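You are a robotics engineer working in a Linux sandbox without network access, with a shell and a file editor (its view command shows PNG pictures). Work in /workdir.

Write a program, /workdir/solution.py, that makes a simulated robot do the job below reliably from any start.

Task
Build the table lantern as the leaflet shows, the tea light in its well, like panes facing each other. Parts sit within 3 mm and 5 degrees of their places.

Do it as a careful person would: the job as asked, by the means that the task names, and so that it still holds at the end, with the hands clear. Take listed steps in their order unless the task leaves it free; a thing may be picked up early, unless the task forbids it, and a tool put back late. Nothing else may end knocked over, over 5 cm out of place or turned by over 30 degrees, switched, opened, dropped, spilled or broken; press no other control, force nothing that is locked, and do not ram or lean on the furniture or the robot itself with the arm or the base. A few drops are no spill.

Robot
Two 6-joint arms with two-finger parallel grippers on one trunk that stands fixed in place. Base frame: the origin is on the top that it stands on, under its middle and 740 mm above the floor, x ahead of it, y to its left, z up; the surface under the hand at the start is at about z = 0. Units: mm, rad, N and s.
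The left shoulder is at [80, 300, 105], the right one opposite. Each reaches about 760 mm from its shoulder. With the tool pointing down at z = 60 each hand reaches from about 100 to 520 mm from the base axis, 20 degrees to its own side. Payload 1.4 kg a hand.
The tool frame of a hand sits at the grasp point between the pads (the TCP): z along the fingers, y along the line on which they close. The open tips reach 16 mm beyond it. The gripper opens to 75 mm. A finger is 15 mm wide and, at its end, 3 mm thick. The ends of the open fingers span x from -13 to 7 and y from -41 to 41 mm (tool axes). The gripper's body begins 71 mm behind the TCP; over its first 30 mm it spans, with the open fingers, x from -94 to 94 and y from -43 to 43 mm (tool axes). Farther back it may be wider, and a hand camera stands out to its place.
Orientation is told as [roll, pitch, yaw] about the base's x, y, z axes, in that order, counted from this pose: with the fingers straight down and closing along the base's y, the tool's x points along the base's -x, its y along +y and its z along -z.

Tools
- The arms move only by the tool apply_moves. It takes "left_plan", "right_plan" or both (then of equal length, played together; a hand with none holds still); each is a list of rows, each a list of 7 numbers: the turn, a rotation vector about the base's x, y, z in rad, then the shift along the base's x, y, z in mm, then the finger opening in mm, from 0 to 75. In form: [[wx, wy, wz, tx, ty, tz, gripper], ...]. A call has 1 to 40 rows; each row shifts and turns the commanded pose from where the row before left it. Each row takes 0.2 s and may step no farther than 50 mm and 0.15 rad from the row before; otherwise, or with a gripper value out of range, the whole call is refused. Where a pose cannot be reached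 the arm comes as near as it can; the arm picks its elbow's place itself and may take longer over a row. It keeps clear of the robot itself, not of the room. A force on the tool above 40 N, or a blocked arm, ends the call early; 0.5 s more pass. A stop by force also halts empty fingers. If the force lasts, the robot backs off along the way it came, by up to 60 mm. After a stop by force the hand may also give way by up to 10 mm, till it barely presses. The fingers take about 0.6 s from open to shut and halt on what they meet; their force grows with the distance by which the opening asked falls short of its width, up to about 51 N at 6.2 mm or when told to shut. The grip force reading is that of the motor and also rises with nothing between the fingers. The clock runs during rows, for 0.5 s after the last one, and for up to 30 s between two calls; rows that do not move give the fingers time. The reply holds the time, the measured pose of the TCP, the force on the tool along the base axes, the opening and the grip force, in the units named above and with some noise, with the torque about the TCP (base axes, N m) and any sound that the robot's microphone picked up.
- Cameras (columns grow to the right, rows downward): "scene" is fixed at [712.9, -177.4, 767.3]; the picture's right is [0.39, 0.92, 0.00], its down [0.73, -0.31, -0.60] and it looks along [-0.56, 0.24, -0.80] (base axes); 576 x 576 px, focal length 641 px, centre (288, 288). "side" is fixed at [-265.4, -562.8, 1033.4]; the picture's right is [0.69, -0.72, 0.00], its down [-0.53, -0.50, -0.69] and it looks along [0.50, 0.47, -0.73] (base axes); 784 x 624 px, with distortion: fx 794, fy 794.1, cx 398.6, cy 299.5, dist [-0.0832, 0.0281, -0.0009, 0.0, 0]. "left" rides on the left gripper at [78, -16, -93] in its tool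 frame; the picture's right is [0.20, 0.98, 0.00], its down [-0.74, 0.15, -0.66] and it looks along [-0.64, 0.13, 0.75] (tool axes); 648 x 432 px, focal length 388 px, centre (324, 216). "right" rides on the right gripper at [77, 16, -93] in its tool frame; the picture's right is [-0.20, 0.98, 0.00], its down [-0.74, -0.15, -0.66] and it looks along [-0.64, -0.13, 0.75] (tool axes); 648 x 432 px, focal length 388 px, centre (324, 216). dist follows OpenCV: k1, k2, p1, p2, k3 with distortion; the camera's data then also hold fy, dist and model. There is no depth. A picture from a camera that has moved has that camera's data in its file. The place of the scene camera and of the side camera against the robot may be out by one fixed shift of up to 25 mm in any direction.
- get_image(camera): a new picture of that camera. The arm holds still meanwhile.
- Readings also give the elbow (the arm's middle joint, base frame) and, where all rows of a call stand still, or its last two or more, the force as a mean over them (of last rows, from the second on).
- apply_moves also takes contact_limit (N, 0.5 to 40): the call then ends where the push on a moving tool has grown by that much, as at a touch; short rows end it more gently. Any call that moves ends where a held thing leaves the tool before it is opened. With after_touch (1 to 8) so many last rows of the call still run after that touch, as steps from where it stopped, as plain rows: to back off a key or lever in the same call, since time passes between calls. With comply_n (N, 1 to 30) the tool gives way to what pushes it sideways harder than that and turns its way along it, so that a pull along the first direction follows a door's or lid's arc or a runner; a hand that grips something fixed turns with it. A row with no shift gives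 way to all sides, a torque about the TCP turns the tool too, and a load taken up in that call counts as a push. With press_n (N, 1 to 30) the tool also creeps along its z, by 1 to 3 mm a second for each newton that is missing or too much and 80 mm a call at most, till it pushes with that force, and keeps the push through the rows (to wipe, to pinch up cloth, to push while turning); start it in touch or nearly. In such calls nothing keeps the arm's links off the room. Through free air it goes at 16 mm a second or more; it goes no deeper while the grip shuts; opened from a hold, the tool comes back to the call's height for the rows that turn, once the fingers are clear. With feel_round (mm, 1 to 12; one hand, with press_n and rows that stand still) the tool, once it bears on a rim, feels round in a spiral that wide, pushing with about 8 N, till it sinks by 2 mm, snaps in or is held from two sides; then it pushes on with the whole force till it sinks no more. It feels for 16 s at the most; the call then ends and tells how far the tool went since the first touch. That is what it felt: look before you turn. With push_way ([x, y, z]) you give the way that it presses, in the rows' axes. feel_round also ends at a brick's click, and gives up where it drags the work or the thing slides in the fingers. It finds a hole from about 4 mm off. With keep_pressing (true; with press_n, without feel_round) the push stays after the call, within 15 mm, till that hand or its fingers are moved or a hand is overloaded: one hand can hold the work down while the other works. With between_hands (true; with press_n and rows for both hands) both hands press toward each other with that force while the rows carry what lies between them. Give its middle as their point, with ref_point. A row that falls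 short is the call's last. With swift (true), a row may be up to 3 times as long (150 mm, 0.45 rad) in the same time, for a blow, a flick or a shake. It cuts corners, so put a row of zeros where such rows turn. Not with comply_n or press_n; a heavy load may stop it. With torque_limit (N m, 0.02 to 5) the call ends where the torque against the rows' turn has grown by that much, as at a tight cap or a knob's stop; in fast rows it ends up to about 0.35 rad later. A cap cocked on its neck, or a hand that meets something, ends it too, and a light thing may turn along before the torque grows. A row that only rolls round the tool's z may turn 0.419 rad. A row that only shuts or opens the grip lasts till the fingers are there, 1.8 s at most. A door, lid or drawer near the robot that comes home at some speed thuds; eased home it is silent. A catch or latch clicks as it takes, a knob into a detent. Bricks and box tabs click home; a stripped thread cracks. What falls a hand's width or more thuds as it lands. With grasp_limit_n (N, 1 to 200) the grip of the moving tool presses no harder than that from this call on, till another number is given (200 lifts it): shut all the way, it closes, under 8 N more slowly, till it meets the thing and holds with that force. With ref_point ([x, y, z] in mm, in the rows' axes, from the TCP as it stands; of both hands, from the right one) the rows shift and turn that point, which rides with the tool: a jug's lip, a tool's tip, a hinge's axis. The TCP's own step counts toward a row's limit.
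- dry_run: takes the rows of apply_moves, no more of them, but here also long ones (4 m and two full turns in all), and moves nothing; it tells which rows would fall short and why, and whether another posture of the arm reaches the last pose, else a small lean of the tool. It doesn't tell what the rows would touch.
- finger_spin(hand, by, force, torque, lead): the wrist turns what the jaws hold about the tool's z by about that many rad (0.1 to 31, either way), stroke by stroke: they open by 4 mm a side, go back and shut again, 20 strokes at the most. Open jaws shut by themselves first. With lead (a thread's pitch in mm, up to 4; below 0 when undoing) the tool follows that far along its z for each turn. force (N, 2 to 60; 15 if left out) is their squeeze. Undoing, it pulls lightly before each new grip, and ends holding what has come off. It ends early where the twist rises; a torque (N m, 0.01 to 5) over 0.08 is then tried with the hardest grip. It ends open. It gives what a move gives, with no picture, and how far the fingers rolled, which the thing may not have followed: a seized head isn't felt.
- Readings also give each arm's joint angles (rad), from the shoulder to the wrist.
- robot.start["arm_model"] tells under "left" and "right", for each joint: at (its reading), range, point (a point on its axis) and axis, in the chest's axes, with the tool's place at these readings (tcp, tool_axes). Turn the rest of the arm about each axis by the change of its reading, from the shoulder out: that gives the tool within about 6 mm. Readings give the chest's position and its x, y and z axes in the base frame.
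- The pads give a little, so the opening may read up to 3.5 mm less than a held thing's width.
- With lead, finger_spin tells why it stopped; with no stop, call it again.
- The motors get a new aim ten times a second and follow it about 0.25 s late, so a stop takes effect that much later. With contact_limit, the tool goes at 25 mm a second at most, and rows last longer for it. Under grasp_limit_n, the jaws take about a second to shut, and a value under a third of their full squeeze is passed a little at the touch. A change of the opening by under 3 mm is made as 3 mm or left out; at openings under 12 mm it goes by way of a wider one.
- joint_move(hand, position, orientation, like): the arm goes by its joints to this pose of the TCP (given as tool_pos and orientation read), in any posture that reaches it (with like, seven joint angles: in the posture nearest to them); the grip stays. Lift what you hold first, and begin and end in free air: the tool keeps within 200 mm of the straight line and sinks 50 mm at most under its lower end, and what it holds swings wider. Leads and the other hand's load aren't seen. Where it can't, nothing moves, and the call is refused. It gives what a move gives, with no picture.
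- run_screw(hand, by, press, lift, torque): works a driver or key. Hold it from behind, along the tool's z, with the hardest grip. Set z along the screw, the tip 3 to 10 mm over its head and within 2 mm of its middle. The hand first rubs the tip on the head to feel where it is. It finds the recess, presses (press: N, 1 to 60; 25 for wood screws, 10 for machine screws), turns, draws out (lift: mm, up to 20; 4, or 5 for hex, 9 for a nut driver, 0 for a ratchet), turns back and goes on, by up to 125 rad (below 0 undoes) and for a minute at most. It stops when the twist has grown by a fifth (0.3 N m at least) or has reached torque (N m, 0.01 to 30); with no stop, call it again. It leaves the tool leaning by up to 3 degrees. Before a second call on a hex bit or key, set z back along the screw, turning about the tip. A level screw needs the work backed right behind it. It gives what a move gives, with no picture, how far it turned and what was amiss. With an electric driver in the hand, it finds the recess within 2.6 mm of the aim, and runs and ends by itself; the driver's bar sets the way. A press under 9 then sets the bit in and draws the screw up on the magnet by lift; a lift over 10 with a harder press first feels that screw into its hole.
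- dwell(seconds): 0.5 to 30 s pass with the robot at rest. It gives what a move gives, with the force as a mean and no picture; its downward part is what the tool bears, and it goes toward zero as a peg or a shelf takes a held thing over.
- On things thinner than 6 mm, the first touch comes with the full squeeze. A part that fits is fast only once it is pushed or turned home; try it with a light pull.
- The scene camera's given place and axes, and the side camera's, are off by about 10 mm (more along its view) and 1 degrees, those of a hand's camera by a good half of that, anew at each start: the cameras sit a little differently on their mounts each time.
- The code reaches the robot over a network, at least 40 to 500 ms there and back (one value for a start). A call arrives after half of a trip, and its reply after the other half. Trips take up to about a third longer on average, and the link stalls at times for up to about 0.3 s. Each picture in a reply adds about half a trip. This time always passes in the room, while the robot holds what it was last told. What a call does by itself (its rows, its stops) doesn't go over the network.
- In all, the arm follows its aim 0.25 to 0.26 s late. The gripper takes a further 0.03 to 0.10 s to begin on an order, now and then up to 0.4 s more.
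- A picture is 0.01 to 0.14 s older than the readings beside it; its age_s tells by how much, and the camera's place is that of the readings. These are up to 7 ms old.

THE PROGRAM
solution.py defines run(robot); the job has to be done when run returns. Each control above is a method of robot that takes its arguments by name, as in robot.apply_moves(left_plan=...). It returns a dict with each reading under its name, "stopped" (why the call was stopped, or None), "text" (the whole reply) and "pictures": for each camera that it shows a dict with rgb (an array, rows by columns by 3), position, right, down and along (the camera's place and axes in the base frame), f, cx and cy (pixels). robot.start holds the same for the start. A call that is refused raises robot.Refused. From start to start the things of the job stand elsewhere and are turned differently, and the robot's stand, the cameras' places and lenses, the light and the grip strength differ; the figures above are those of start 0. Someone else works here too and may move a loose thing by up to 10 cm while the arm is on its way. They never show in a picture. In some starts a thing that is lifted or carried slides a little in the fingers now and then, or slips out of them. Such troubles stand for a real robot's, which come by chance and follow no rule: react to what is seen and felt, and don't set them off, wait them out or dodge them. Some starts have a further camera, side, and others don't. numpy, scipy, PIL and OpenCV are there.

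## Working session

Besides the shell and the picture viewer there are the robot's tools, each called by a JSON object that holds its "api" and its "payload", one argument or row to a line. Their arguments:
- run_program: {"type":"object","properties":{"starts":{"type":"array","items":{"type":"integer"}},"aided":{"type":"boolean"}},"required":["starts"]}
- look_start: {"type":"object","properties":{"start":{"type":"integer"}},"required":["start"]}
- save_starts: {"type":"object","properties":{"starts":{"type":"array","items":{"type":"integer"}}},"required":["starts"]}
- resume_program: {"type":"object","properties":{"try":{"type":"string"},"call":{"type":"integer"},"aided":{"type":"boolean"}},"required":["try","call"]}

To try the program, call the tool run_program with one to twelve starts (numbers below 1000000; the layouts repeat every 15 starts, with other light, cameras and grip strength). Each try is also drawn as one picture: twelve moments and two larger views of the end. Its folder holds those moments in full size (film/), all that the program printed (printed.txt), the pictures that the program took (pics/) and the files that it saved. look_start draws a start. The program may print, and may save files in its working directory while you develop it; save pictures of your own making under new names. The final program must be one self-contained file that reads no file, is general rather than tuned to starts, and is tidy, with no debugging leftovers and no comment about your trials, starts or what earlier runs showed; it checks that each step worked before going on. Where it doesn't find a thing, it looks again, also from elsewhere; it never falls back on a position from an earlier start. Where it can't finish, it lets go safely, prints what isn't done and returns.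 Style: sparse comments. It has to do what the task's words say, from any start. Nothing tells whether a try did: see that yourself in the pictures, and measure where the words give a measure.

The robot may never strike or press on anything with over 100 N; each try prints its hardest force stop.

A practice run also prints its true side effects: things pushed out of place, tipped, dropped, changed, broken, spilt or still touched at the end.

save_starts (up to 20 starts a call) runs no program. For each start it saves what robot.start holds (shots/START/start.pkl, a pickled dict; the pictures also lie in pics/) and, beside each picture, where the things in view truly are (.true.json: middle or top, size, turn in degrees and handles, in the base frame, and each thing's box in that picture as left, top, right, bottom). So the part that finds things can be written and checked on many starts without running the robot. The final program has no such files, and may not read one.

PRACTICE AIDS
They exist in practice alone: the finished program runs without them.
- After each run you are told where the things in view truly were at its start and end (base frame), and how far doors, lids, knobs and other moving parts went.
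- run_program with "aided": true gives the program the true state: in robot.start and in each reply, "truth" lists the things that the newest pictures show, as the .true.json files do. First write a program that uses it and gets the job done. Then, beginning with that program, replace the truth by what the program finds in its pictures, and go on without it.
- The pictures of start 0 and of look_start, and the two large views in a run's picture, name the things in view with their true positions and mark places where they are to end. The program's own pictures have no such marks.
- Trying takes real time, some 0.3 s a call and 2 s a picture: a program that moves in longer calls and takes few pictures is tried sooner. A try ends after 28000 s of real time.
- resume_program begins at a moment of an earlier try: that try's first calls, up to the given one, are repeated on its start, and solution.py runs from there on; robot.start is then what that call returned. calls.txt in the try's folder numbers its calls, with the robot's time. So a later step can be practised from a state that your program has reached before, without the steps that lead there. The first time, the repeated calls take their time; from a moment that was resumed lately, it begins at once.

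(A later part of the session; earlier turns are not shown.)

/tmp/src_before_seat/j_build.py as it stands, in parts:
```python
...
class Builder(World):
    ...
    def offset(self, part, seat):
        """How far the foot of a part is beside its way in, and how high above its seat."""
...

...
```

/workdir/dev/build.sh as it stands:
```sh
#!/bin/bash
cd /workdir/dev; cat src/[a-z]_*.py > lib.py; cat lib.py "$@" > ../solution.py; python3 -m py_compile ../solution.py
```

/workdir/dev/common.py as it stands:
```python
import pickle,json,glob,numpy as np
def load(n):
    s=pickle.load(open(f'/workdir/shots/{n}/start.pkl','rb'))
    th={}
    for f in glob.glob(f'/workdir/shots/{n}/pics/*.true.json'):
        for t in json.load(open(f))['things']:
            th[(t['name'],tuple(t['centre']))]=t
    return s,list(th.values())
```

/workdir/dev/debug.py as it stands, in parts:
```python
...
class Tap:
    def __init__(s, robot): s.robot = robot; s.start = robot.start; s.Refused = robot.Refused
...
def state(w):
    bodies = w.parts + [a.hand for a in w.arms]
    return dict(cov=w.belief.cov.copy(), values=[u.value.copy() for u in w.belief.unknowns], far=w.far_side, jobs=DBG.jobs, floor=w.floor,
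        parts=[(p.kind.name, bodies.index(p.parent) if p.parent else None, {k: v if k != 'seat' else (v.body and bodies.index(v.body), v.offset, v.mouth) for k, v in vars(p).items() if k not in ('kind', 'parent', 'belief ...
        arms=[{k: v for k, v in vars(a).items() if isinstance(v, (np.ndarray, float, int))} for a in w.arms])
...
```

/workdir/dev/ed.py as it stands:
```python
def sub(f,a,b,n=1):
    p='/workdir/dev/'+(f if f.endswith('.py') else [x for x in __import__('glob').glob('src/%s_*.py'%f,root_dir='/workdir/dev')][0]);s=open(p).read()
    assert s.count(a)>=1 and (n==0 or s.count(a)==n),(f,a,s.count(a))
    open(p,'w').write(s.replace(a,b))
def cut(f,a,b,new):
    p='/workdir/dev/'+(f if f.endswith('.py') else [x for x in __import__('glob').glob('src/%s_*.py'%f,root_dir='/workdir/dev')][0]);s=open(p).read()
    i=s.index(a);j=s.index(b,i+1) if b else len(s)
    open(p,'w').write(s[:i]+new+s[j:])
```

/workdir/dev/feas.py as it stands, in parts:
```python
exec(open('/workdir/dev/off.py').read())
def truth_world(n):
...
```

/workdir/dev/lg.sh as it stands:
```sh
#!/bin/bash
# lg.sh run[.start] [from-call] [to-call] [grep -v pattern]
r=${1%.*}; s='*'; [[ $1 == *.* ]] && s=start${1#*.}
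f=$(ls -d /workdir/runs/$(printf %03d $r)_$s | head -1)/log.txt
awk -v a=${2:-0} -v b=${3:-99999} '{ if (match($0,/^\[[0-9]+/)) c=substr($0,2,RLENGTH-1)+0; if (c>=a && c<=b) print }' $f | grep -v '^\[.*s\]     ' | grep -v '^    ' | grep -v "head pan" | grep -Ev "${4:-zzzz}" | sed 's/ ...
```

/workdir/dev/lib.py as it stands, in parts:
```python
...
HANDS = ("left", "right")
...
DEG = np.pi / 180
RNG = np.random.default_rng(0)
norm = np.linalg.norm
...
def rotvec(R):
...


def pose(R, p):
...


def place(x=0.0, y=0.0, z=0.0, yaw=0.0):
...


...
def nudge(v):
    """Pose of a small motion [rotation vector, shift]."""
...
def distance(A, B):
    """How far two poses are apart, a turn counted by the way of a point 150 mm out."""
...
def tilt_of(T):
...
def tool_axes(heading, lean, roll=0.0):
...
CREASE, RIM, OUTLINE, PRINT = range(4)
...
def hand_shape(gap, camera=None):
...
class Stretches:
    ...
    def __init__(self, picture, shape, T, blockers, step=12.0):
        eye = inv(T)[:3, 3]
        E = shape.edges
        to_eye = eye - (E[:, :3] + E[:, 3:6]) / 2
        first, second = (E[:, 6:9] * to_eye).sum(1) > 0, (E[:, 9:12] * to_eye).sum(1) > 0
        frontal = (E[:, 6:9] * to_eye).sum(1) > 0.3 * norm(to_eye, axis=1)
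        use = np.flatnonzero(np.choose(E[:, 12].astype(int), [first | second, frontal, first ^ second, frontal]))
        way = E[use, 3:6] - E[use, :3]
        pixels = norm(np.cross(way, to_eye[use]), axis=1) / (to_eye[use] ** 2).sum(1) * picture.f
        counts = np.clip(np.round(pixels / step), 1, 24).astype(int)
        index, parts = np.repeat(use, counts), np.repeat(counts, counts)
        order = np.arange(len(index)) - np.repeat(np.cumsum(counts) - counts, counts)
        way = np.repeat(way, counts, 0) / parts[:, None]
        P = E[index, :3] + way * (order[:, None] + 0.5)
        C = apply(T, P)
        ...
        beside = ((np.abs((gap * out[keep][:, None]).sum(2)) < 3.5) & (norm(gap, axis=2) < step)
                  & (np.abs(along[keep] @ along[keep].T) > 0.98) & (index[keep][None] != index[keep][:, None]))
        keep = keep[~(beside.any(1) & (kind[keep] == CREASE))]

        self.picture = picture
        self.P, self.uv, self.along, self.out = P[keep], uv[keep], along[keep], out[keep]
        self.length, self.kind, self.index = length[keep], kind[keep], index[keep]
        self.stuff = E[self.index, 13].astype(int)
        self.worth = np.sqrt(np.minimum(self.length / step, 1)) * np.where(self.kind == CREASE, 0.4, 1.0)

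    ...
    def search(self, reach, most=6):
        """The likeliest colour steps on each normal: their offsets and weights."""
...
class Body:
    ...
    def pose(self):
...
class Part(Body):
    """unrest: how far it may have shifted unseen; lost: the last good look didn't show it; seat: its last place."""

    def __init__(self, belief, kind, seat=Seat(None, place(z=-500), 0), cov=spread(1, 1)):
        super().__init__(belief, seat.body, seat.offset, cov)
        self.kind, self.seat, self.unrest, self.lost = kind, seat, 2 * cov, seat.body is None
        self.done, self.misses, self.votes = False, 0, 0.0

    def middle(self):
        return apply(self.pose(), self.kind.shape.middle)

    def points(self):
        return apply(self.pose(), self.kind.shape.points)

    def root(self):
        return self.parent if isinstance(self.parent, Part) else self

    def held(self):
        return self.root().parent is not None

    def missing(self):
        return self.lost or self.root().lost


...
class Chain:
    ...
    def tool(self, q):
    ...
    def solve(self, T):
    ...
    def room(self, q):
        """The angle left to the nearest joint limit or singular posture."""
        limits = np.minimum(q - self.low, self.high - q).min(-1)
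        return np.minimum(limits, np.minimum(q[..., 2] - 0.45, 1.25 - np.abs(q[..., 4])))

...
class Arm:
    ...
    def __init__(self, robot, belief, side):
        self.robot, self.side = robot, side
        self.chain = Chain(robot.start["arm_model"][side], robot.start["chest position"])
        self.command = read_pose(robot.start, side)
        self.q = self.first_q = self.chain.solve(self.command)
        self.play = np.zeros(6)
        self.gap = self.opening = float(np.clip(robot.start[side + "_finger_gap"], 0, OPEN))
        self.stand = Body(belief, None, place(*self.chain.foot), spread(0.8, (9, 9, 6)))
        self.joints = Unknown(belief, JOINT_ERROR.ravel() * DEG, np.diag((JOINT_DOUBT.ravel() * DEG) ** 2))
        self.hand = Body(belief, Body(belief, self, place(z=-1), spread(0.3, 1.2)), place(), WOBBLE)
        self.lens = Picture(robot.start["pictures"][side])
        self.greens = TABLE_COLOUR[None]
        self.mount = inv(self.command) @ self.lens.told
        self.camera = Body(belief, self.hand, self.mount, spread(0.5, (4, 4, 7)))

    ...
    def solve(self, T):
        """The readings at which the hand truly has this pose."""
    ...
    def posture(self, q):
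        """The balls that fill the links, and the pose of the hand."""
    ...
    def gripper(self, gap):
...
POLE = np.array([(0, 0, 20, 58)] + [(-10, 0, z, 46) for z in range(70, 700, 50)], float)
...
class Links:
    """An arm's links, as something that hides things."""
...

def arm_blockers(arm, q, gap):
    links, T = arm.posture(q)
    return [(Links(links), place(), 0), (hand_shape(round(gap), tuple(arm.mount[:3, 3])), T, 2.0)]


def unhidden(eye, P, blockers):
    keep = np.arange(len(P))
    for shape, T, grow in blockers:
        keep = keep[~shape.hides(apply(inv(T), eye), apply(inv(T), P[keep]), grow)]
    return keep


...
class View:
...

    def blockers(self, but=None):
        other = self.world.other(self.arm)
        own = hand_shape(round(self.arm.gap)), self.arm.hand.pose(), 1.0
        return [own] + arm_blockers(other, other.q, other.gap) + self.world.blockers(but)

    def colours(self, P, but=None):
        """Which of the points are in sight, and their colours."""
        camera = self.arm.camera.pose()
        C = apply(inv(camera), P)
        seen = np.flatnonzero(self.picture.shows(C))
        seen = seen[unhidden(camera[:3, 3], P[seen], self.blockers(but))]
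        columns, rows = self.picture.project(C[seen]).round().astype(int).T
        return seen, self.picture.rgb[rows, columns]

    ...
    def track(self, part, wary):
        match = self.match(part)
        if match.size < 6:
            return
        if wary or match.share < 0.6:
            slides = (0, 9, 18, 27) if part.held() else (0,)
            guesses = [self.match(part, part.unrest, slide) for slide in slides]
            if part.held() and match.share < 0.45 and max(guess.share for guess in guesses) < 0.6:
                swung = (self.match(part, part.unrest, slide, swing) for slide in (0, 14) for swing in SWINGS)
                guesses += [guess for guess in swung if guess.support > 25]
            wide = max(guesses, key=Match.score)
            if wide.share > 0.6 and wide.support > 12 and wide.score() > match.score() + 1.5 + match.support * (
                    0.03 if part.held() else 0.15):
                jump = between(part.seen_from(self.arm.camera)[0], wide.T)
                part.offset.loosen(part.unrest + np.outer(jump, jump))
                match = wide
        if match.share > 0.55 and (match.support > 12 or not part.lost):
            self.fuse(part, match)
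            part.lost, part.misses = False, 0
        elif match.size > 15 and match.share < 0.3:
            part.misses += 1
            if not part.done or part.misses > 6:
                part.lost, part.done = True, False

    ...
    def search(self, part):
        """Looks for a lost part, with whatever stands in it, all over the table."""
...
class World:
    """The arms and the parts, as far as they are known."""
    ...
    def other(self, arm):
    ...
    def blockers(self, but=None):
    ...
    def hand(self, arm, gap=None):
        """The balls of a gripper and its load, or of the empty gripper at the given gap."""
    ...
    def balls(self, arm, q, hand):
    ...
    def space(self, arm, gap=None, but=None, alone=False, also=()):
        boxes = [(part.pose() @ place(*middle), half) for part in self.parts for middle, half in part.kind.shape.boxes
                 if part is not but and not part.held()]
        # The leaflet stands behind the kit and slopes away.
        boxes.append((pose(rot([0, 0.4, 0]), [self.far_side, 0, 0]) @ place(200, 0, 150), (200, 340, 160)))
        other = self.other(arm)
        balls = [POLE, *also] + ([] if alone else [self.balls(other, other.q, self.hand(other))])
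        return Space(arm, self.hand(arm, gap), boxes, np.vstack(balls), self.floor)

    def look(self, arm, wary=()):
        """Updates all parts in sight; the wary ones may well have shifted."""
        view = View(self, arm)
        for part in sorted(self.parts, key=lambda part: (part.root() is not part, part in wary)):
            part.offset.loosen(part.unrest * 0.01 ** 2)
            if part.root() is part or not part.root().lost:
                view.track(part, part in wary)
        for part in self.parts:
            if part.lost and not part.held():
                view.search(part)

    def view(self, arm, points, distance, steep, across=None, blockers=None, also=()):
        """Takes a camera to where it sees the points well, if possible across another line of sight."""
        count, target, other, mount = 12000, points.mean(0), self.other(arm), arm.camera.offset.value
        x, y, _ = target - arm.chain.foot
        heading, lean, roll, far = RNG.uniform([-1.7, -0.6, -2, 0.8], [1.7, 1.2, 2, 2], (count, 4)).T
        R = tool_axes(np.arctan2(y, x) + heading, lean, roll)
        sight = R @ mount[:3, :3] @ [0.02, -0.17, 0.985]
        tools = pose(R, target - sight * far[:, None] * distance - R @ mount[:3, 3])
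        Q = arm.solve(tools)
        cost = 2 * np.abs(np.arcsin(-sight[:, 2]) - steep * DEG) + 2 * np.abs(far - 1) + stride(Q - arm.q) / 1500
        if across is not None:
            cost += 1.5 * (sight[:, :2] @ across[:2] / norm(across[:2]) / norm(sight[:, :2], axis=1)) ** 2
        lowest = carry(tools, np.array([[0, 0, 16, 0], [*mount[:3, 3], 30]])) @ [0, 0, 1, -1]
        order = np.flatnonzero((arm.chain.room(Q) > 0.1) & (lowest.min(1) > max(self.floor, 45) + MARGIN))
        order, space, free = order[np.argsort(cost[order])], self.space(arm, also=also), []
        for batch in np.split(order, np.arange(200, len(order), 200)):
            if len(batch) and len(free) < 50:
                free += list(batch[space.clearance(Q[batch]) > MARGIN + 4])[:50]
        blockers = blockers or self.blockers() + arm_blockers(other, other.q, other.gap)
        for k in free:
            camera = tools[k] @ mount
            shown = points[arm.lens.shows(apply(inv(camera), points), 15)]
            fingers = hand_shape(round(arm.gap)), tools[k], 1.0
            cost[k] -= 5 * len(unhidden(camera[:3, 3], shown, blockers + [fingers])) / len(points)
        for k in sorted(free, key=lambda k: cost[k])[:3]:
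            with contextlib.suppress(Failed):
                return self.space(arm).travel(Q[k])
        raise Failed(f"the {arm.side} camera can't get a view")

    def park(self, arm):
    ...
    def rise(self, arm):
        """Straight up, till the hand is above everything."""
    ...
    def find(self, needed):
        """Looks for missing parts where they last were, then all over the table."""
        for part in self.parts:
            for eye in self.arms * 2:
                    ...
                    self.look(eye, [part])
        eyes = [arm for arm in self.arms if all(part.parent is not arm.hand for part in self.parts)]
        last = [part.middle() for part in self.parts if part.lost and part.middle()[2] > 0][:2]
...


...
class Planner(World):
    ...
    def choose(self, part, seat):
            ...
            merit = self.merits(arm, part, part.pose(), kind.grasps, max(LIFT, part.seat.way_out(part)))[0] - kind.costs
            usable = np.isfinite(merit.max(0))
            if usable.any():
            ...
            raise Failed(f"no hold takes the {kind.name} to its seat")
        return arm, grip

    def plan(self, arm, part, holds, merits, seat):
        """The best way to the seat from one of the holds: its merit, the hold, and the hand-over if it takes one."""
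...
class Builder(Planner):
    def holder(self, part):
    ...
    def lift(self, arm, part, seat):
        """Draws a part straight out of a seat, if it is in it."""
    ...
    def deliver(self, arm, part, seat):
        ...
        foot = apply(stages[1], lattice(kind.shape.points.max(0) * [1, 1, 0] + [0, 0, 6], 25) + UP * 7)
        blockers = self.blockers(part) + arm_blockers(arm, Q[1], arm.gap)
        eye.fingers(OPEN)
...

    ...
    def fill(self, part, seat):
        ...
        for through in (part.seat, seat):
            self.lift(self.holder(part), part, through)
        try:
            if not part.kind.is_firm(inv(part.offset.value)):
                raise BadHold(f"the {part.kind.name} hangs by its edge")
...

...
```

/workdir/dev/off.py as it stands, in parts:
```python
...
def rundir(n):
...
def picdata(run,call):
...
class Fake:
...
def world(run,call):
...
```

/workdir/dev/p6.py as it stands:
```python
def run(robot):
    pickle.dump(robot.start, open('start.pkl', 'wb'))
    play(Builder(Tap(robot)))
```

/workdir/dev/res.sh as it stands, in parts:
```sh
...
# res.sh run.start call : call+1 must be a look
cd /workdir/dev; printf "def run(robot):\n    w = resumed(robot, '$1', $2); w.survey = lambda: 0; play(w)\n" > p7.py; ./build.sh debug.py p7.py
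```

```bash
cd /workdir/dev && cat > t1.py <<'E'
exec(open('/workdir/dev/off.py').read())
import re
np.set_printoptions(precision=0)
for run in ('24.5','24.4'):
  st,out=pickle.load(open(rundir(run)+'/dry.pkl','rb'));w=World(Fake(st));print(run)
  if run=='24.5':print([t[:300] for _,_,t in out if 'every' not in t][:1])
  res=[]
  for side,Q,t in out:
    arm=w.arms[HANDS.index(side)];o=w.other(arm)
    ms=[(int(m[1]),m[2]) for m in re.finditer(r'row (\d+): ([^;]*);',t)]
    if not ms or ms[0][0]<7: continue
    r,why=ms[0];q=(Q[r-1]+Q[r-2])/2;B=w.balls(arm,q,arm.gripper(75));B[:16,3]-=6
    O=w.balls(o,o.q,o.gripper(75));O[:16,3]-=6
    D=cdist(B[:,:3],POLE[:,:3])-B[:,3:]-POLE[:,3];i,j=np.unravel_index(D.argmin(),D.shape)
    E=cdist(B[:,:3],O[:,:3])-B[:,3:]-O[:,3];k,l=np.unravel_index(E.argmin(),E.shape)
    res.append((why[-9:],round(D.min()),int(i),B[i].round().astype(int).tolist(),round(E.min()),int(k),int(l)))
  for r in sorted(res): print(*r)
E
python3 t1.py | head -90
```

```text
24.5
['left hand would fall short: row 24, 25, 26, 27, 28, 29, 30, 31, 32, 33, 34, 35, 36, 37, 38, 39, 40 (row 24: the arm would meet the other arm; short by 17.0 mm and 0.035 rad; no clear posture reaches the last pose from here; it does with the tool turned by [-0.122, -0.175, 0.157] rad about the base a']
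ot's body -70 13 [10, 4, 523, 44] 199 17 7
ot's body -63 17 [-6, 5, 216, 24] 193 67 4
ot's body -58 16 [2, -18, 424, 34] 226 24 4
ot's body -55 16 [12, 5, 358, 34] 238 106 4
ot's body -54 63 [-11, 5, 259, 20] 181 65 1
ot's body -53 12 [29, -9, 416, 48] 169 63 4
ot's body -53 16 [7, 21, 318, 34] 182 67 3
ot's body -53 55 [-9, 13, 366, 20] 207 106 5
ot's body -53 58 [-2, 0, 380, 20] 209 100 5
ot's body -52 92 [-12, -2, 215, 12] 216 21 2
ot's body -51 58 [-13, -10, 581, 20] 294 63 7
ot's body -50 62 [-17, -13, 213, 20] 145 64 2
ot's body -49 95 [-11, 9, 680, 16] 367 100 7
ot's body -49 97 [-1, -5, 228, 16] 205 62 4
ot's body -49 100 [-15, 4, 204, 20] 224 106 3
ot's body -47 57 [-23, 1, 533, 20] 284 63 7
ot's body -47 99 [-27, 8, 374, 20] 193 57 6
ot's body -41 19 [7, 5, 176, 14] 138 106 1
ot's body -41 20 [-16, 13, 358, 14] 160 94 5
ot's body -41 80 [-17, -3, 216, 4] 228 24 3
ot's body -37 17 [10, 10, 147, 24] 103 64 1
ot's body -35 55 [0, -29, 676, 20] 314 17 7
ot's body -31 17 [-3, 38, 125, 24] 154 21 1
ot's body -26 12 [55, 17, 417, 48] 125 63 4
ot's body -24 14 [48, -25, 234, 42] 248 63 1
ot's body -24 105 [15, -29, 204, 20] 191 14 4
ot's body -12 67 [-37, -24, 218, 2] 251 24 3
ot's body 4 24 [58, -1, 47, 2] 143 106 1
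other arm -23 12 [55, -28, 216, 48] 5 21 1
other arm 8 12 [85, -34, 310, 48] 11 32 5
other arm 19 9 [90, -16, 337, 38] -5 63 4
other arm 52 9 [125, -15, 317, 38] -29 106 3
other arm 60 8 [130, 31, 328, 38] 0 14 4
other arm 62 10 [132, -24, 345, 38] 6 100 6
other arm 69 8 [135, -45, 338, 38] -16 100 3
other arm 76 7 [137, 63, 316, 38] 6 94 2
other arm 84 9 [147, 58, 287, 38] 7 24 2
other arm 85 8 [149, 54, 343, 38] 7 106 4
other arm 92 9 [157, 53, 380, 38] 21 63 5
other arm 108 9 [169, -66, 394, 38] 16 57 8
other arm 112 6 [159, -103, 277, 40] -12 89 16
other arm 114 10 [161, 99, 417, 38] 46 24 5
other arm 128 10 [161, -125, 411, 38] 54 64 8
other arm 135 9 [163, 134, 404, 38] 25 67 9
other arm 141 8 [177, -124, 387, 38] 20 86 9
other arm 141 8 [187, -108, 366, 38] 5 64 12
other arm 146 6 [161, -157, 318, 40] 7 17 17
other arm 147 9 [179, -132, 405, 38] 47 67 6
other arm 168 6 [184, 163, 311, 40] 1 24 12
other arm 173 5 [181, -174, 252, 40] -9 64 12
other arm 182 4 [168, -201, 206, 40] -7 67 13
24.4
ot's body -70 13 [10, 4, 524, 44] 200 17 7
ot's body -63 17 [-6, 5, 216, 24] 173 67 5
ot's body -58 16 [2, -18, 424, 34] 226 24 4
ot's body -55 16 [12, 6, 358, 34] 221 106 4
ot's body -54 63 [-11, 5, 259, 20] 177 65 1
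ot's body -53 12 [30, -9, 416, 48] 169 63 4
ot's body -53 55 [-9, 13, 366, 20] 186 106 6
ot's body -53 58 [-2, 0, 380, 20] 188 100 6
ot's body -53 92 [-12, -2, 215, 12] 216 21 2
ot's body -52 16 [8, 21, 318, 34] 170 67 3
ot's body -51 58 [-13, -10, 581, 20] 295 63 7
ot's body -50 62 [-17, -12, 214, 20] 136 64 2
ot's body -49 97 [-1, -5, 228, 16] 184 14 6
ot's body -49 100 [-15, 5, 205, 20] 224 106 3
ot's body -48 95 [-11, 9, 680, 16] 347 100 7
ot's body -47 57 [-23, 1, 534, 20] 261 63 7
ot's body -46 99 [-27, 8, 374, 20] 193 57 6
ot's body -41 19 [7, 5, 176, 14] 134 106 1
ot's body -41 20 [-15, 13, 358, 14] 159 94 5
ot's body -41 80 [-17, -3, 216, 4] 228 24 3
ot's body -37 17 [10, 10, 147, 24] 103 64 1
ot's body -35 98 [-8, -27, 654, 20] 308 17 7
ot's body -31 17 [-3, 38, 125, 24] 150 21 1
ot's body -26 12 [55, 17, 418, 48] 124 63 4
ot's body -25 105 [15, -29, 204, 20] 191 14 4
ot's body -24 14 [48, -25, 234, 42] 248 63 1
ot's body -12 67 [-37, -23, 218, 2] 251 24 3
ot's body 4 24 [58, -1, 47, 2] 143 106 1
other arm -23 12 [55, -28, 216, 48] 2 21 1
other arm 19 9 [90, -16, 337, 38] -5 63 4
other arm 52 9 [125, -15, 317, 38] -29 106 3
other arm 60 12 [142, 22, 510, 48] 24 64 8
other arm 62 10 [132, -24, 345, 38] 5 100 6
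other arm 69 8 [135, -45, 338, 38] -16 100 3
other arm 78 10 [136, 66, 352, 38] 6 17 4
other arm 81 12 [156, 58, 364, 48] 32 67 8
```

```bash
cd /workdir/dev && cat > p8.py <<'E'
def run(robot):
    import pickle,re
    w=World(robot);w.rise(w.arms[0]);w.park(w.arms[0]);arm=w.arms[1]
    for lean,roll in ((26,0),(60,0)):
      print(lean,roll)
      for x in (100,120,135,150,180,210):
        out=[]
        for y in (80,110,130,150,170,200,230):
            rows=[];C=arm.command;zs=np.linspace(130,14,30)
            Ts=[pose(tool_axes(1.44,lean*DEG,roll*DEG),[x,y,z]) for z in zs]
            q=arm.chain.solve(Ts[0]);q1=q*[.6,1,1,1,1,1]
            for T in list(arm.chain.tool(np.vstack([np.linspace(arm.q,q1,5)[1:],np.linspace(q1,q,7)[1:]])))+Ts:
                rows.append(np.r_[rotvec(T[:3,:3]@C[:3,:3].T),(T-C)[:3,3],50].tolist());C=T
            t=robot.dry_run(right_plan=rows)['text'];m=re.search(r'row (\d+): ([^;]*);',t)
            out.append('%3d%s'%(zs[int(m[1])-11] if int(m[1])>10 else 999,m[2][-3:]) if m else '   -  ')
        print(x,*out)
E
./build.sh p8.py
```

```text
(no output)
```

{"api": "run_program", "payload": {
  "starts": [5],
  "aided": true
}}

```text
start 5: the program ran to its end; ended at 38 s after 86 calls; force stops 0; side effects: none; picture: runs/025_start5/film.png
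truly, at the start (base frame, mm): lantern base middle [306.0, -4.0, 10.0], turned -73.0 degrees; grooved post middle [334.0, 226.0, 77.0], turned -84.0 degrees; grooved post middle [341.0, 162.0, 77.0], turned -84.0 degrees; grooved post middle [405.0, 169.0, 77.0], turned -84.0 degrees; grooved post middle [398.0, 233.0, 77.0], turned -84.0 degrees; star pane middle [385.0, -159.0, 64.0], turned -1.0 degrees; heart pane middle [385.0, -204.0, 64.0], turned 0.0 degrees; star pane middle [384.0, -245.0, 64.0], turned 0.0 degrees; heart pane middle [384.0, -293.0, 64.0], turned 0.0 degrees; battery tea light middle [241.0, -133.0, 19.0], turned -125.0 degrees; top frame middle [187.0, 173.0, 8.0], turned -91.0 degrees; lantern roof middle [125.0, -138.0, 28.0], turned -97.0 degrees; pane holder middle [384.0, -226.0, 12.0], turned -90.0 degrees; post holder middle [370.0, 197.0, 11.0], turned -84.0 degrees; leaflet middle [582.0, -13.0, 133.0], turned -87.0 degrees
truly, at the end (base frame, mm): lantern base middle [306.0, -4.0, 10.0], turned -73.0 degrees; grooved post middle [334.0, 226.0, 77.0], turned -84.0 degrees; grooved post middle [341.0, 162.0, 77.0], turned -84.0 degrees; grooved post middle [405.0, 169.0, 77.0], turned -84.0 degrees; grooved post middle [398.0, 233.0, 77.0], turned -84.0 degrees; star pane middle [385.0, -159.0, 64.0], turned -1.0 degrees; heart pane middle [385.0, -204.0, 64.0], turned 0.0 degrees; star pane middle [384.0, -245.0, 64.0], turned 0.0 degrees; heart pane middle [384.0, -294.0, 64.0], turned 0.0 degrees; battery tea light middle [241.0, -133.0, 19.0], turned -125.0 degrees; top frame middle [187.0, 173.0, 8.0], turned -91.0 degrees; lantern roof middle [125.0, -138.0, 28.0], turned -97.0 degrees; pane holder middle [384.0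, -226.0, 12.0], turned -90.0 degrees; post holder middle [370.0, 197.0, 11.0], turned -84.0 degrees; leaflet middle [582.0, -13.0, 133.0], turned -87.0 degrees
26 0
100    -      -      -      -    66ody  70ody 999arm
120    -      -      -      -    50ody  70ody 999arm
135    -      -      -      -    26ody  70ody 999arm
150    -      -      -      -      -    38arm 999arm
180    -      -      -      -      -      -   130ure
210    -      -      -      -      -      -   130ure
60 0
100  26ody    -    74ody  74ody  66ody  66ody  90arm
120    -      -      -      -    54ody  66ody 106arm
135    -      -      -      -      -    66ody 106arm
150    -      -      -      -      -      -    54ody
180    -      -      -      -      -      -      -  
210    -      -      -      -      -      -      -
```

```bash
cd /workdir/dev && W=140 N=40 ./lg.sh 23.4 336 537 'look|glide|travel|fingers|RECOV' | awk '!/hold/ || NR%2'; W=250 ./lg.sh 23.4 420 425; W=250 ./lg.sh 23.4 461 465
```

```text
[338 458s] DELIVERED star pane [0.1 -0.1 0.2 -0.6 0.5 -0.3] 
[338 458s] CHOOSE heart pane right pad [16 0 95] lean 60 seat [52 0 20] rt 1.3
[350 476s] hold: pad [17.3 1.6 90.2] up in tool [-47.5 0.8]
[350 476s] FAILED in deliver the heart pane can't be seated as it is held
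[362 492s] hold: pad [14.9 0 95.6] up in tool [-58.2 -0.1]
[376 502s] hold: pad [14.8 0.1 95.6] up in tool [-58.6 -0.2]
[383 506s] hold: pad [14.6 0.1 95.5] up in tool [-58.6 -0.2]
[392 512s] hold: pad [14.6 0 95.5] up in tool [-59.4 -0.2]
[404 521s] hold: pad [14.5 0 95.6] up in tool [-59.9 -0.1]
[404 521s] INSERTED [0.3 0.8] low 0
[409 526s] DELIVERED heart pane [-0.2 0.1 -0.2 1.4 -1.2 0.1] BACK
[409 526s] CHOOSE heart pane right pad [16 0 95] lean 60 seat [52 0 20] rt 1.3
[422 546s] hold: pad [18.6 0.1 93.9] up in tool [-58.3 0 ]
[425 553s] FAILED in deliver the heart pane can't be seated as it is held
[435 570s] hold: pad [16.9 -0.1 97.1] up in tool [-57.7 0 ]
[446 577s] hold: pad [16.2 -0.2 97.3] up in tool [-58.2 0 ]
[446 577s] INSERTED [2.6 0.5] low 0
[451 582s] DELIVERED heart pane [0.1 0.1 0.4 2.4 -0.6 0.1] BACK
[451 582s] CHOOSE heart pane right pad [16 0 95] lean 60 seat [52 0 20] rt 1.4
[462 602s] hold: pad [16.1 0.1 95 ] up in tool [-59.9 -0 ]
[464 608s] FAILED in deliver something isn't where it was
[465 609s] FAILED in deliver the heart pane can't be seated as it is held
[479 630s] hold: pad [16.5 -1.5 98 ] up in tool [-56.7 0.1]
[487 637s] INSERTED [1.9 0.4] low 0
[492 643s] DELIVERED heart pane [0.2 0.2 -0 1.6 -0.3 0 ] BACK
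[492 643s] CHOOSE heart pane right pad [16 0 95] lean 60 seat [52 0 20] rt 1.1
[513 679s] hold: pad [22 -0 95.5] up in tool [-58.8 -0.1]
[532 696s] hold: pad [22.2 -0 95.9] up in tool [-59 -0.1]
[532 696s] INSERTED [0.9 35 ] low 34
[537 701s] DELIVERED heart pane [-0.9 -0 -0.5 0.7 -0.6 0.7] 
[537 701s] CHOOSE heart pane right pad [27 0 89] lean 48 seat [-52 0 20] rt 1.5
[420 544s] fingers right 0.0 -> 2.3 32.2 moved [0.1 2.4 -0.1]
[421 546s] glide right z 137.0 err [-1.6 -0.1 -4.8] [-0.1 0.7 -0.1] lead [-4 -9 -11 2 1 2] F [2.5, -0.4, -2.3] gap 2.2
[422 546s] look right heart 0.57/33; heart 0.80/12 
[422 546s] hold: pad [18.6 0.1 93.9] up in tool [-58.3 0 ]
[423 552s] travel right [437 -51 262] q [0.42 0.57 0.52 1.54 -0.9 -0.84] lead [6 3 3 -8 -4 0] rt 7.7 dt 6.3
[424 552s] look right heart 0.62/32 
[424 552s] FAILED in travel no free way for the right arm
[425 553s] RECOVER heart pane held [('star pane', [381.0, -69.0, 74.0], 2.0, 0), ('heart pan', [454.0, -175.0, 64.0], -2.0, 0), ('star pane', [379.0, 36.0, 74.0], 2.0, 0), ('heart pan', [447.0, -66.0, 215.0], 75.0, 5), ('pane hold', [454.0, -198.0, 1
[425 553s] FAILED in deliver the heart pane can't be seated as it is held
[461 602s] glide right z 137.5 err [-0.8 0.3 -4.4] [-0 0.5 0 ] lead [-1 -11 -11 7 3 2] F [-2.4, -1.2, -3.9] gap 2.2
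[462 602s] look right heart 0.86/9; !heart 0.54/32 
[462 602s] hold: pad [16.1 0.1 95 ] up in tool [-59.9 -0 ]
[463 608s] travel right [404 -14 280] q [0.41 0.54 0.57 1.5 -0.93 -0.85] lead [-5 -1 5 -4 -8 -4] rt 8.2 dt 6.3
[464 608s] look right heart 0.74/32 
[464 608s] FAILED in deliver something isn't where it was
[465 609s] RECOVER heart pane held [('star pane', [381.0, -69.0, 74.0], 2.0, 0), ('heart pan', [455.0, -176.0, 64.0], -3.0, 0), ('star pane', [379.0, 36.0, 74.0], 2.0, 0), ('heart pan', [413.0, -28.0, 233.0], 76.0, 2), ('pane hold', [454.0, -198.0, 1
[465 609s] FAILED in deliver the heart pane can't be seated as it is held
```

```bash
cd /workdir/dev && d=../runs/023_start4/ov; python3 mont.py 2 0.6 $d/350.jpg $d/422.jpg $d/462.jpg $d/464.jpg; cat > t1.py <<'E'
exec(open('/workdir/dev/off.py').read())
for c in (350,422,424,462,464,503,505,507,509,510,513):
    try: p=list(picdata('23.4',c).values())[0]
    except Exception: continue
    w=world('23.4',c);P=[x for x in w.parts if x.held()][0]
    print(c,P.middle(),tilt_of(P.pose())/DEG,[(t['centre'],t['yaw'],t['tilt']) for t in p['truth'] if 'heart' in t['name'] and t['centre'][2]>70])
E
python3 t1.py
```

```text
350 [ 441.23 -263.38   92.99] 0.5086064729087393 [([451.0, -265.0, 91.0], -1.0, 1)]
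422 [ 443.33 -264.74   93.22] 0.3402187251922119 [([450.0, -266.0, 92.0], -3.0, 1)]
424 [435.37 -64.58 219.15] 5.7824619260313135 [([447.0, -66.0, 215.0], 75.0, 5)]
462 [ 445.71 -265.95   93.53] 1.473471951479723 [([450.0, -266.0, 93.0], -4.0, 1)]
464 [402.29 -24.8  236.73] 5.724269404378492 [([413.0, -28.0, 233.0], 76.0, 2)]
503 [ 444.01 -265.73   93.39] 2.2585797313907685 [([448.0, -266.0, 93.0], -6.0, 1)]
505 [462.05 -85.69 210.9 ] 6.139613118012392 [([471.0, -92.0, 211.0], 70.0, 5)]
507 [421.6  -16.3  217.07] 0.3959131325602486 [([433.0, -19.0, 216.0], 91.0, 1)]
509 [421.3  -16.29 216.82] 0.38129472916829604 [([433.0, -19.0, 216.0], 91.0, 1)]
510 [421.47 -16.96 216.16] 1.0552938408298498 [([433.0, -19.0, 216.0], 91.0, 1)]
513 [421.93 -12.67 194.99] 0.34518421696992796 [([433.0, -15.0, 195.0], 92.0, 0)]
```

View /workdir/dev/v.png

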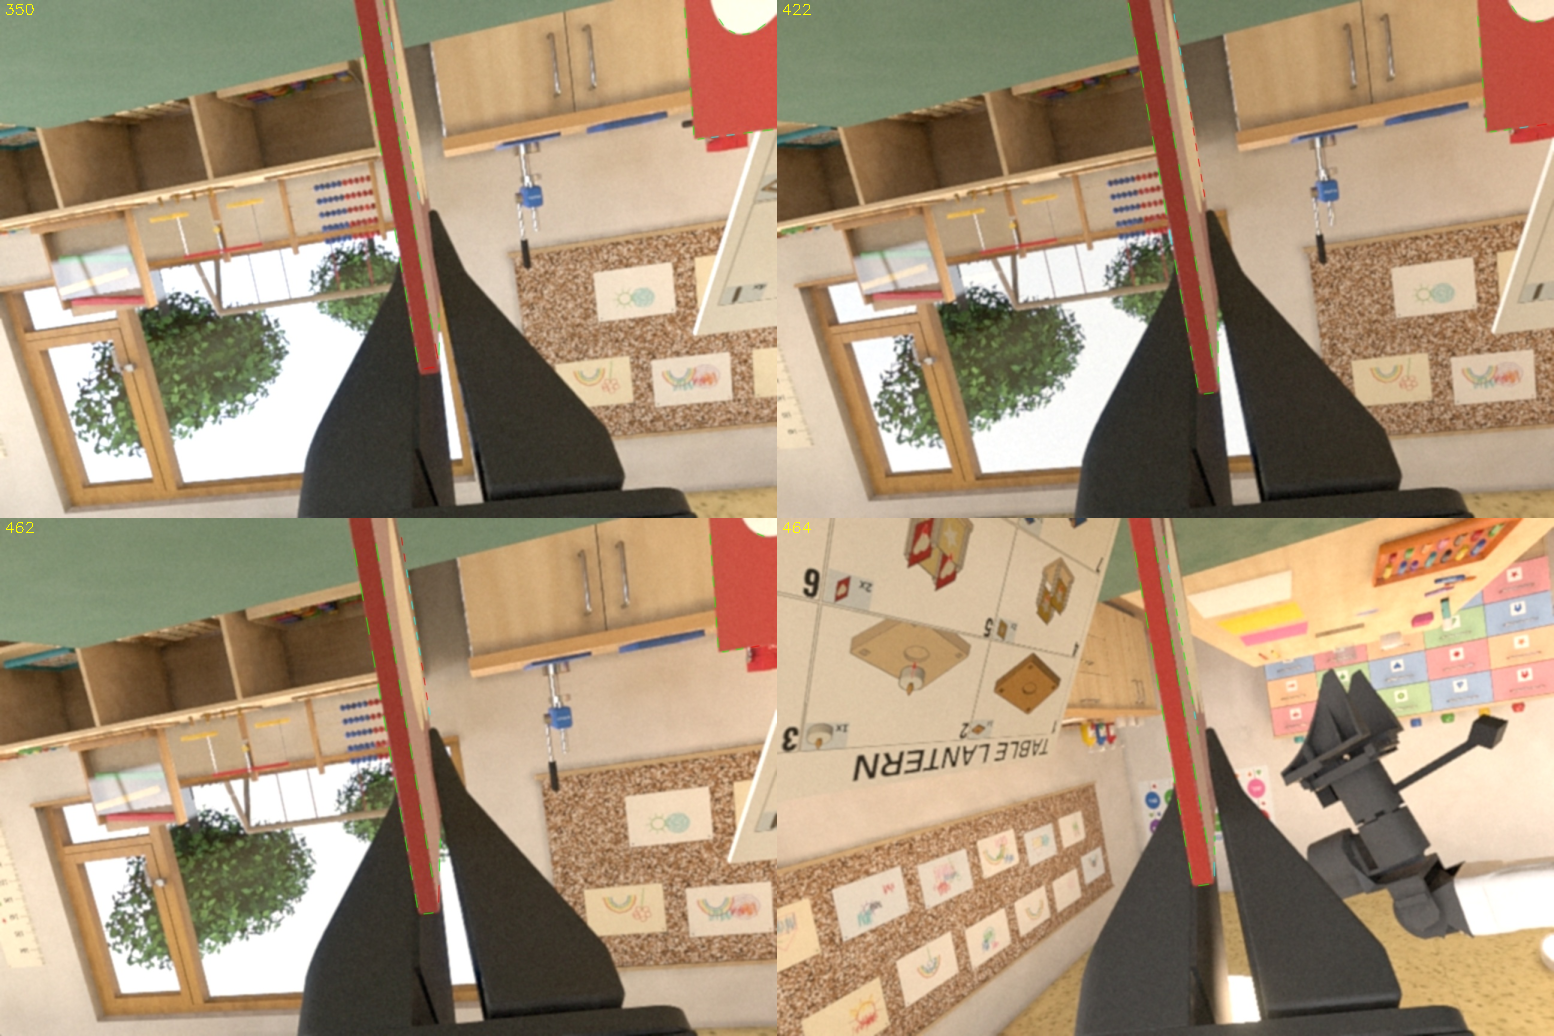

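```bash
cd /workdir/dev && cat > e1.py <<'E'
from ed import *
cut('d','        first, second = (E[:, 6:9]','        use = np','''        facing = np.einsum("nkj,nj->kn", E[:, 6:12].reshape(-1, 2, 3), to_eye) / norm(to_eye, axis=1)
        (first, second), frontal = facing > 0, facing[0] > 0.3
        glancing = (facing.max(0) < 0.18) & (E[:, 12] == CREASE)
''')
sub('d','''        self.worth = np.sqrt(np.minimum(self.length / step, 1)) * np.where(self.kind == CREASE, 0.4, 1.0)''','''        faint = (self.kind == CREASE) | glancing[self.index]
        self.worth = np.sqrt(np.minimum(self.length / step, 1)) * np.where(faint, 0.4, 1.0)''')
sub('f','''np.minimum(q[..., 2] - 0.45, 1.25 - np.abs(q[..., 4]))''','''np.minimum(0.4 * (q[..., 2] - 0.25), 0.7 * (1.35 - np.abs(q[..., 4])))''')
sub('f','''        self.lens = Picture''','''        self.plate = np.array([[*self.chain.foot + (0, y, 10), 58] for y in (-100, -50, 50, 100)])
        self.lens = Picture''')
sub('i','''        balls = [POLE, *also] + ([] if alone else [self.balls(other, other.q, self.hand(other))])''','''        balls = [MAST, arm.plate, other.plate, *also, self.balls(other, other.q, self.hand(other))[:2 if alone else None]]''')
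sub('g','POLE =','MAST =')
sub('h','''                match = wide
''','''                match = wide
                part.unsure |= distance(place(), nudge(jump)) > 4
''')
sub('h','''            part.lost, part.misses = False, 0
''','''            part.lost, part.misses = False, 0
            part.unsure &= part.parent is self.arm.hand
''')
sub('e','''self.done, self.misses, self.votes = False, 0, 0.0''','''self.done, self.unsure, self.misses, self.votes, self.tried = False, False, 0, 0.0, []''')
cut('e','''    """unrest: how far''','''    def __init__(self, belief, kind''','''    """seat: its last place; unrest: how far it may have shifted unseen; lost: the last good look didn't show it;
    unsure: it has shifted in the fingers, as only that hand has seen; tried: the arms and grasps used so far.
    """

''')
cut('i','''        for part in self.parts:
            for eye in self.arms * 2:''','''        eyes = [arm''','''        for part, arm in itertools.product(self.parts, self.arms * 2):
            if part.parent is arm.hand and (part.lost or part.unsure):
                with contextlib.suppress(Failed):
                    across = part.middle() - arm.camera.pose()[:3, 3]
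                    self.view(self.other(arm), part.points(), 260, RNG.uniform(20, 40), across, self.blockers(part, arm))
                    self.look(self.other(arm), [part])
''')
sub('i','''    def blockers(self, but=None):
        return [(part.kind.shape, part.pose(), 0.8) for part in self.parts if part is not but and not part.root().lost]
''','''    def blockers(self, but, arm, q=None):
        """What may hide a part: the other parts and an arm."""
        links, T = arm.posture(arm.q if q is None else q)
        parts = [(part.kind.shape, part.pose(), 0.8) for part in self.parts if part is not but and not part.root().lost]
        return [(Links(links), place(), 0), (hand_shape(round(arm.gap), tuple(arm.mount[:3, 3])), T, 2.0), *parts]
''')
sub('i','''blockers or self.blockers() + arm_blockers(other, other.q, other.gap)''','''blockers or self.blockers(None, self.other(arm))''')
sub('i','''count, target, other, mount = 12000, points.mean(0), self.other(arm), arm.camera.offset.value''','''count, target, mount = 12000, points.mean(0), arm.camera.offset.value''')
cut('h','def arm_blockers','def unhidden','')
cut('h','''        other = self.world.other(self.arm)''','''    def colours''','''        own = hand_shape(round(self.arm.gap)), self.arm.hand.pose(), 1.0
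        return [own] + self.world.blockers(but, self.world.other(self.arm))

''')
sub('k','''self.blockers(part) + arm_blockers(arm, Q[1], arm.gap)''','''self.blockers(part, arm, Q[1])''')
sub('k','''            self.lift(self.holder(part), part, through)
''','''            self.lift(self.holder(part), part, through)
        self.find([part])
''')
sub('j','24, 34)','24, 34, 48)')
sub('j','''            usable = np''','''            for grip in (grip for user, grip in part.tried if user is arm):
                alike = norm(((kind.turns[:, None] @ kind.grasps - grip) @ [60, 0, -60, 1]), axis=-1) < 40
                merit -= 0.05 + 0.2 * alike
            usable = np''')
sub('j','''        return arm, grip

    def plan''','''        part.tried.append((arm, grip))
        return arm, grip

    def plan''')
sub('debug.py',"'belief', 'offset')}","'belief', 'offset', 'tried')}")
E
python3 e1.py && ./build.sh debug.py p6.py; (timeout 500 python3 feas.py 0 1 2 3 4 5 6 7 & timeout 500 python3 feas.py 8 9 10 11 12 13 14; wait) | sed 's/| pos l 0,88\/25 -0.[345] //g' | cut -c1-260
```

```text
8 8s tea r 0,12/10 -0.7 | pos l 0,88/35 -0.5 | sta r 27,95/60 -1.5 DROP5 | sta r 27,95/48 -0.5 | hea r 27,89/48 -0.6 | hea r 16,81/36 -0.5 | top l -53,10/26 -0.4 | roo l 0,46/33 -0.4
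0 10s tea r 0,12/10 -0.7 | pos l 0,88/35 -0.4 | sta r -32,81/48 >> 5,95/42 -0.7 | sta l 27,95/54 -0.6 | hea r 16,81/36 -0.6 | hea r 5,81/30 -0.6 | top l -53,10/26 -0.4 | roo r 0,45/26 -0.5
9 8s tea r 0,12/10 -0.7 | pos l 0,88/35 -0.5 | sta r 27,89/48 -0.7 | sta r 16,89/36 -0.5 | hea r 27,95/54 -0.9 | hea r 16,89/42 -0.5 | top l 53,10/26 -0.4 | roo r 0,45/26 -0.5
1 12s tea l 0,12/10 -0.7 | sta r -31,81/66 >> 5,89/30 -0.5 | sta r -31,81/60 >> 5,89/36 -0.6 | hea r 16,81/36 -0.5 | hea r 5,81/30 -0.6 | top l -53,10/19 -0.5 | roo l 0,45/26 -0.5
10 6s tea r 0,12/10 -0.7 | pos l 0,88/35 -0.5 | sta r 27,95/54 -0.9 | sta r 16,89/42 -0.6 | hea r 27,89/48 -0.8 | hea r 16,81/36 -0.5 | top r -53,10/26 -0.4 | roo r 0,46/33 -0.4
2 9s tea r 0,12/10 -0.7 | sta r 16,89/42 -0.6 | sta r 16,89/36 -0.5 | hea r -31,81/60 >> 5,89/36 -0.7 | hea r 27,89/48 -0.8 | top r 53,10/19 -0.5 | roo l 0,46/33 -0.4
11 12s tea l 0,12/10 -0.7 | sta r 27,95/60 -1.8 DROP5 | sta r 16,89/42 -0.7 | hea r 27,81/54 -2.0 DROP10 | hea r 16,89/42 -0.6 | top l -53,10/26 -0.4 | roo l 0,45/26 -0.5
12 6s tea l 0,12/10 -0.7 | pos l 0,88/35 -0.5 | sta r 27,95/54 -1.0 | sta r 16,89/42 -0.6 | hea r 16,95/48 -0.7 | hea r 16,81/36 -0.5 | top l -53,10/26 -0.4 | roo l 0,45/26 -0.5
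3 9s tea l 0,12/10 -0.7 | sta r 27,95/54 -0.9 | sta r 16,95/42 -0.5 | hea r 27,95/54 -0.7 | hea r 16,81/36 -0.5 | top l 0,10/26 -0.4 | roo l 0,45/26 -0.5
13 7s tea l 0,12/10 -0.7 | sta r 27,95/54 -1.0 | sta r 16,95/42 -0.5 | hea r 27,95/54 -0.8 | hea r 16,81/36 -0.6 | top l -53,10/26 -0.5 | roo l 0,45/26 -0.5
4 9s tea r 0,12/10 -0.7 | pos l 0,88/45 -0.5 | sta r 27,95/54 -0.7 | sta r 16,95/36 -0.6 | hea r 27,89/54 -2.7 DROP24 | hea r 16,89/42 -0.6 | top l 53,10/26 -0.5 | roo r 0,46/33 -0.4
14 5s tea r 0,12/10 -0.7 | pos l 0,88/45 -0.5 | sta r 27,95/54 -0.7 | sta r 16,89/36 -0.6 | hea r 27,89/48 -0.8 | hea r 16,81/36 -0.5 | top r -53,10/26 -0.5 | roo r 0,46/33 -0.4
5 7s tea r 0,12/10 -0.7 | sta r 16,95/42 -0.5 | sta r 16,89/36 -0.4 | hea r 27,95/54 -1.0 | hea r 27,89/48 -0.5 | top l -53,10/26 -0.4 | roo r 0,45/26 -0.5
6 6s tea l 0,12/10 -0.7 | pos l 0,88/25 -0.6 | sta r 27,95/60 -1.2 DROP5 | sta r 27,95/48 -0.5 | hea r 16,89/42 -0.6 | hea r 16,89/36 -0.4 | top l -53,10/26 -0.4 | roo r 0,45/26 -0.5
7 7s tea l 0,12/10 -0.7 | sta r 16,95/48 -0.7 | sta r 16,89/36 -0.5 | hea r -32,81/54 >> 5,95/42 -0.7 | hea r 27,89/48 -0.7 | top l -53,10/26 -0.5 | roo l 0,46/33 -0.4
```

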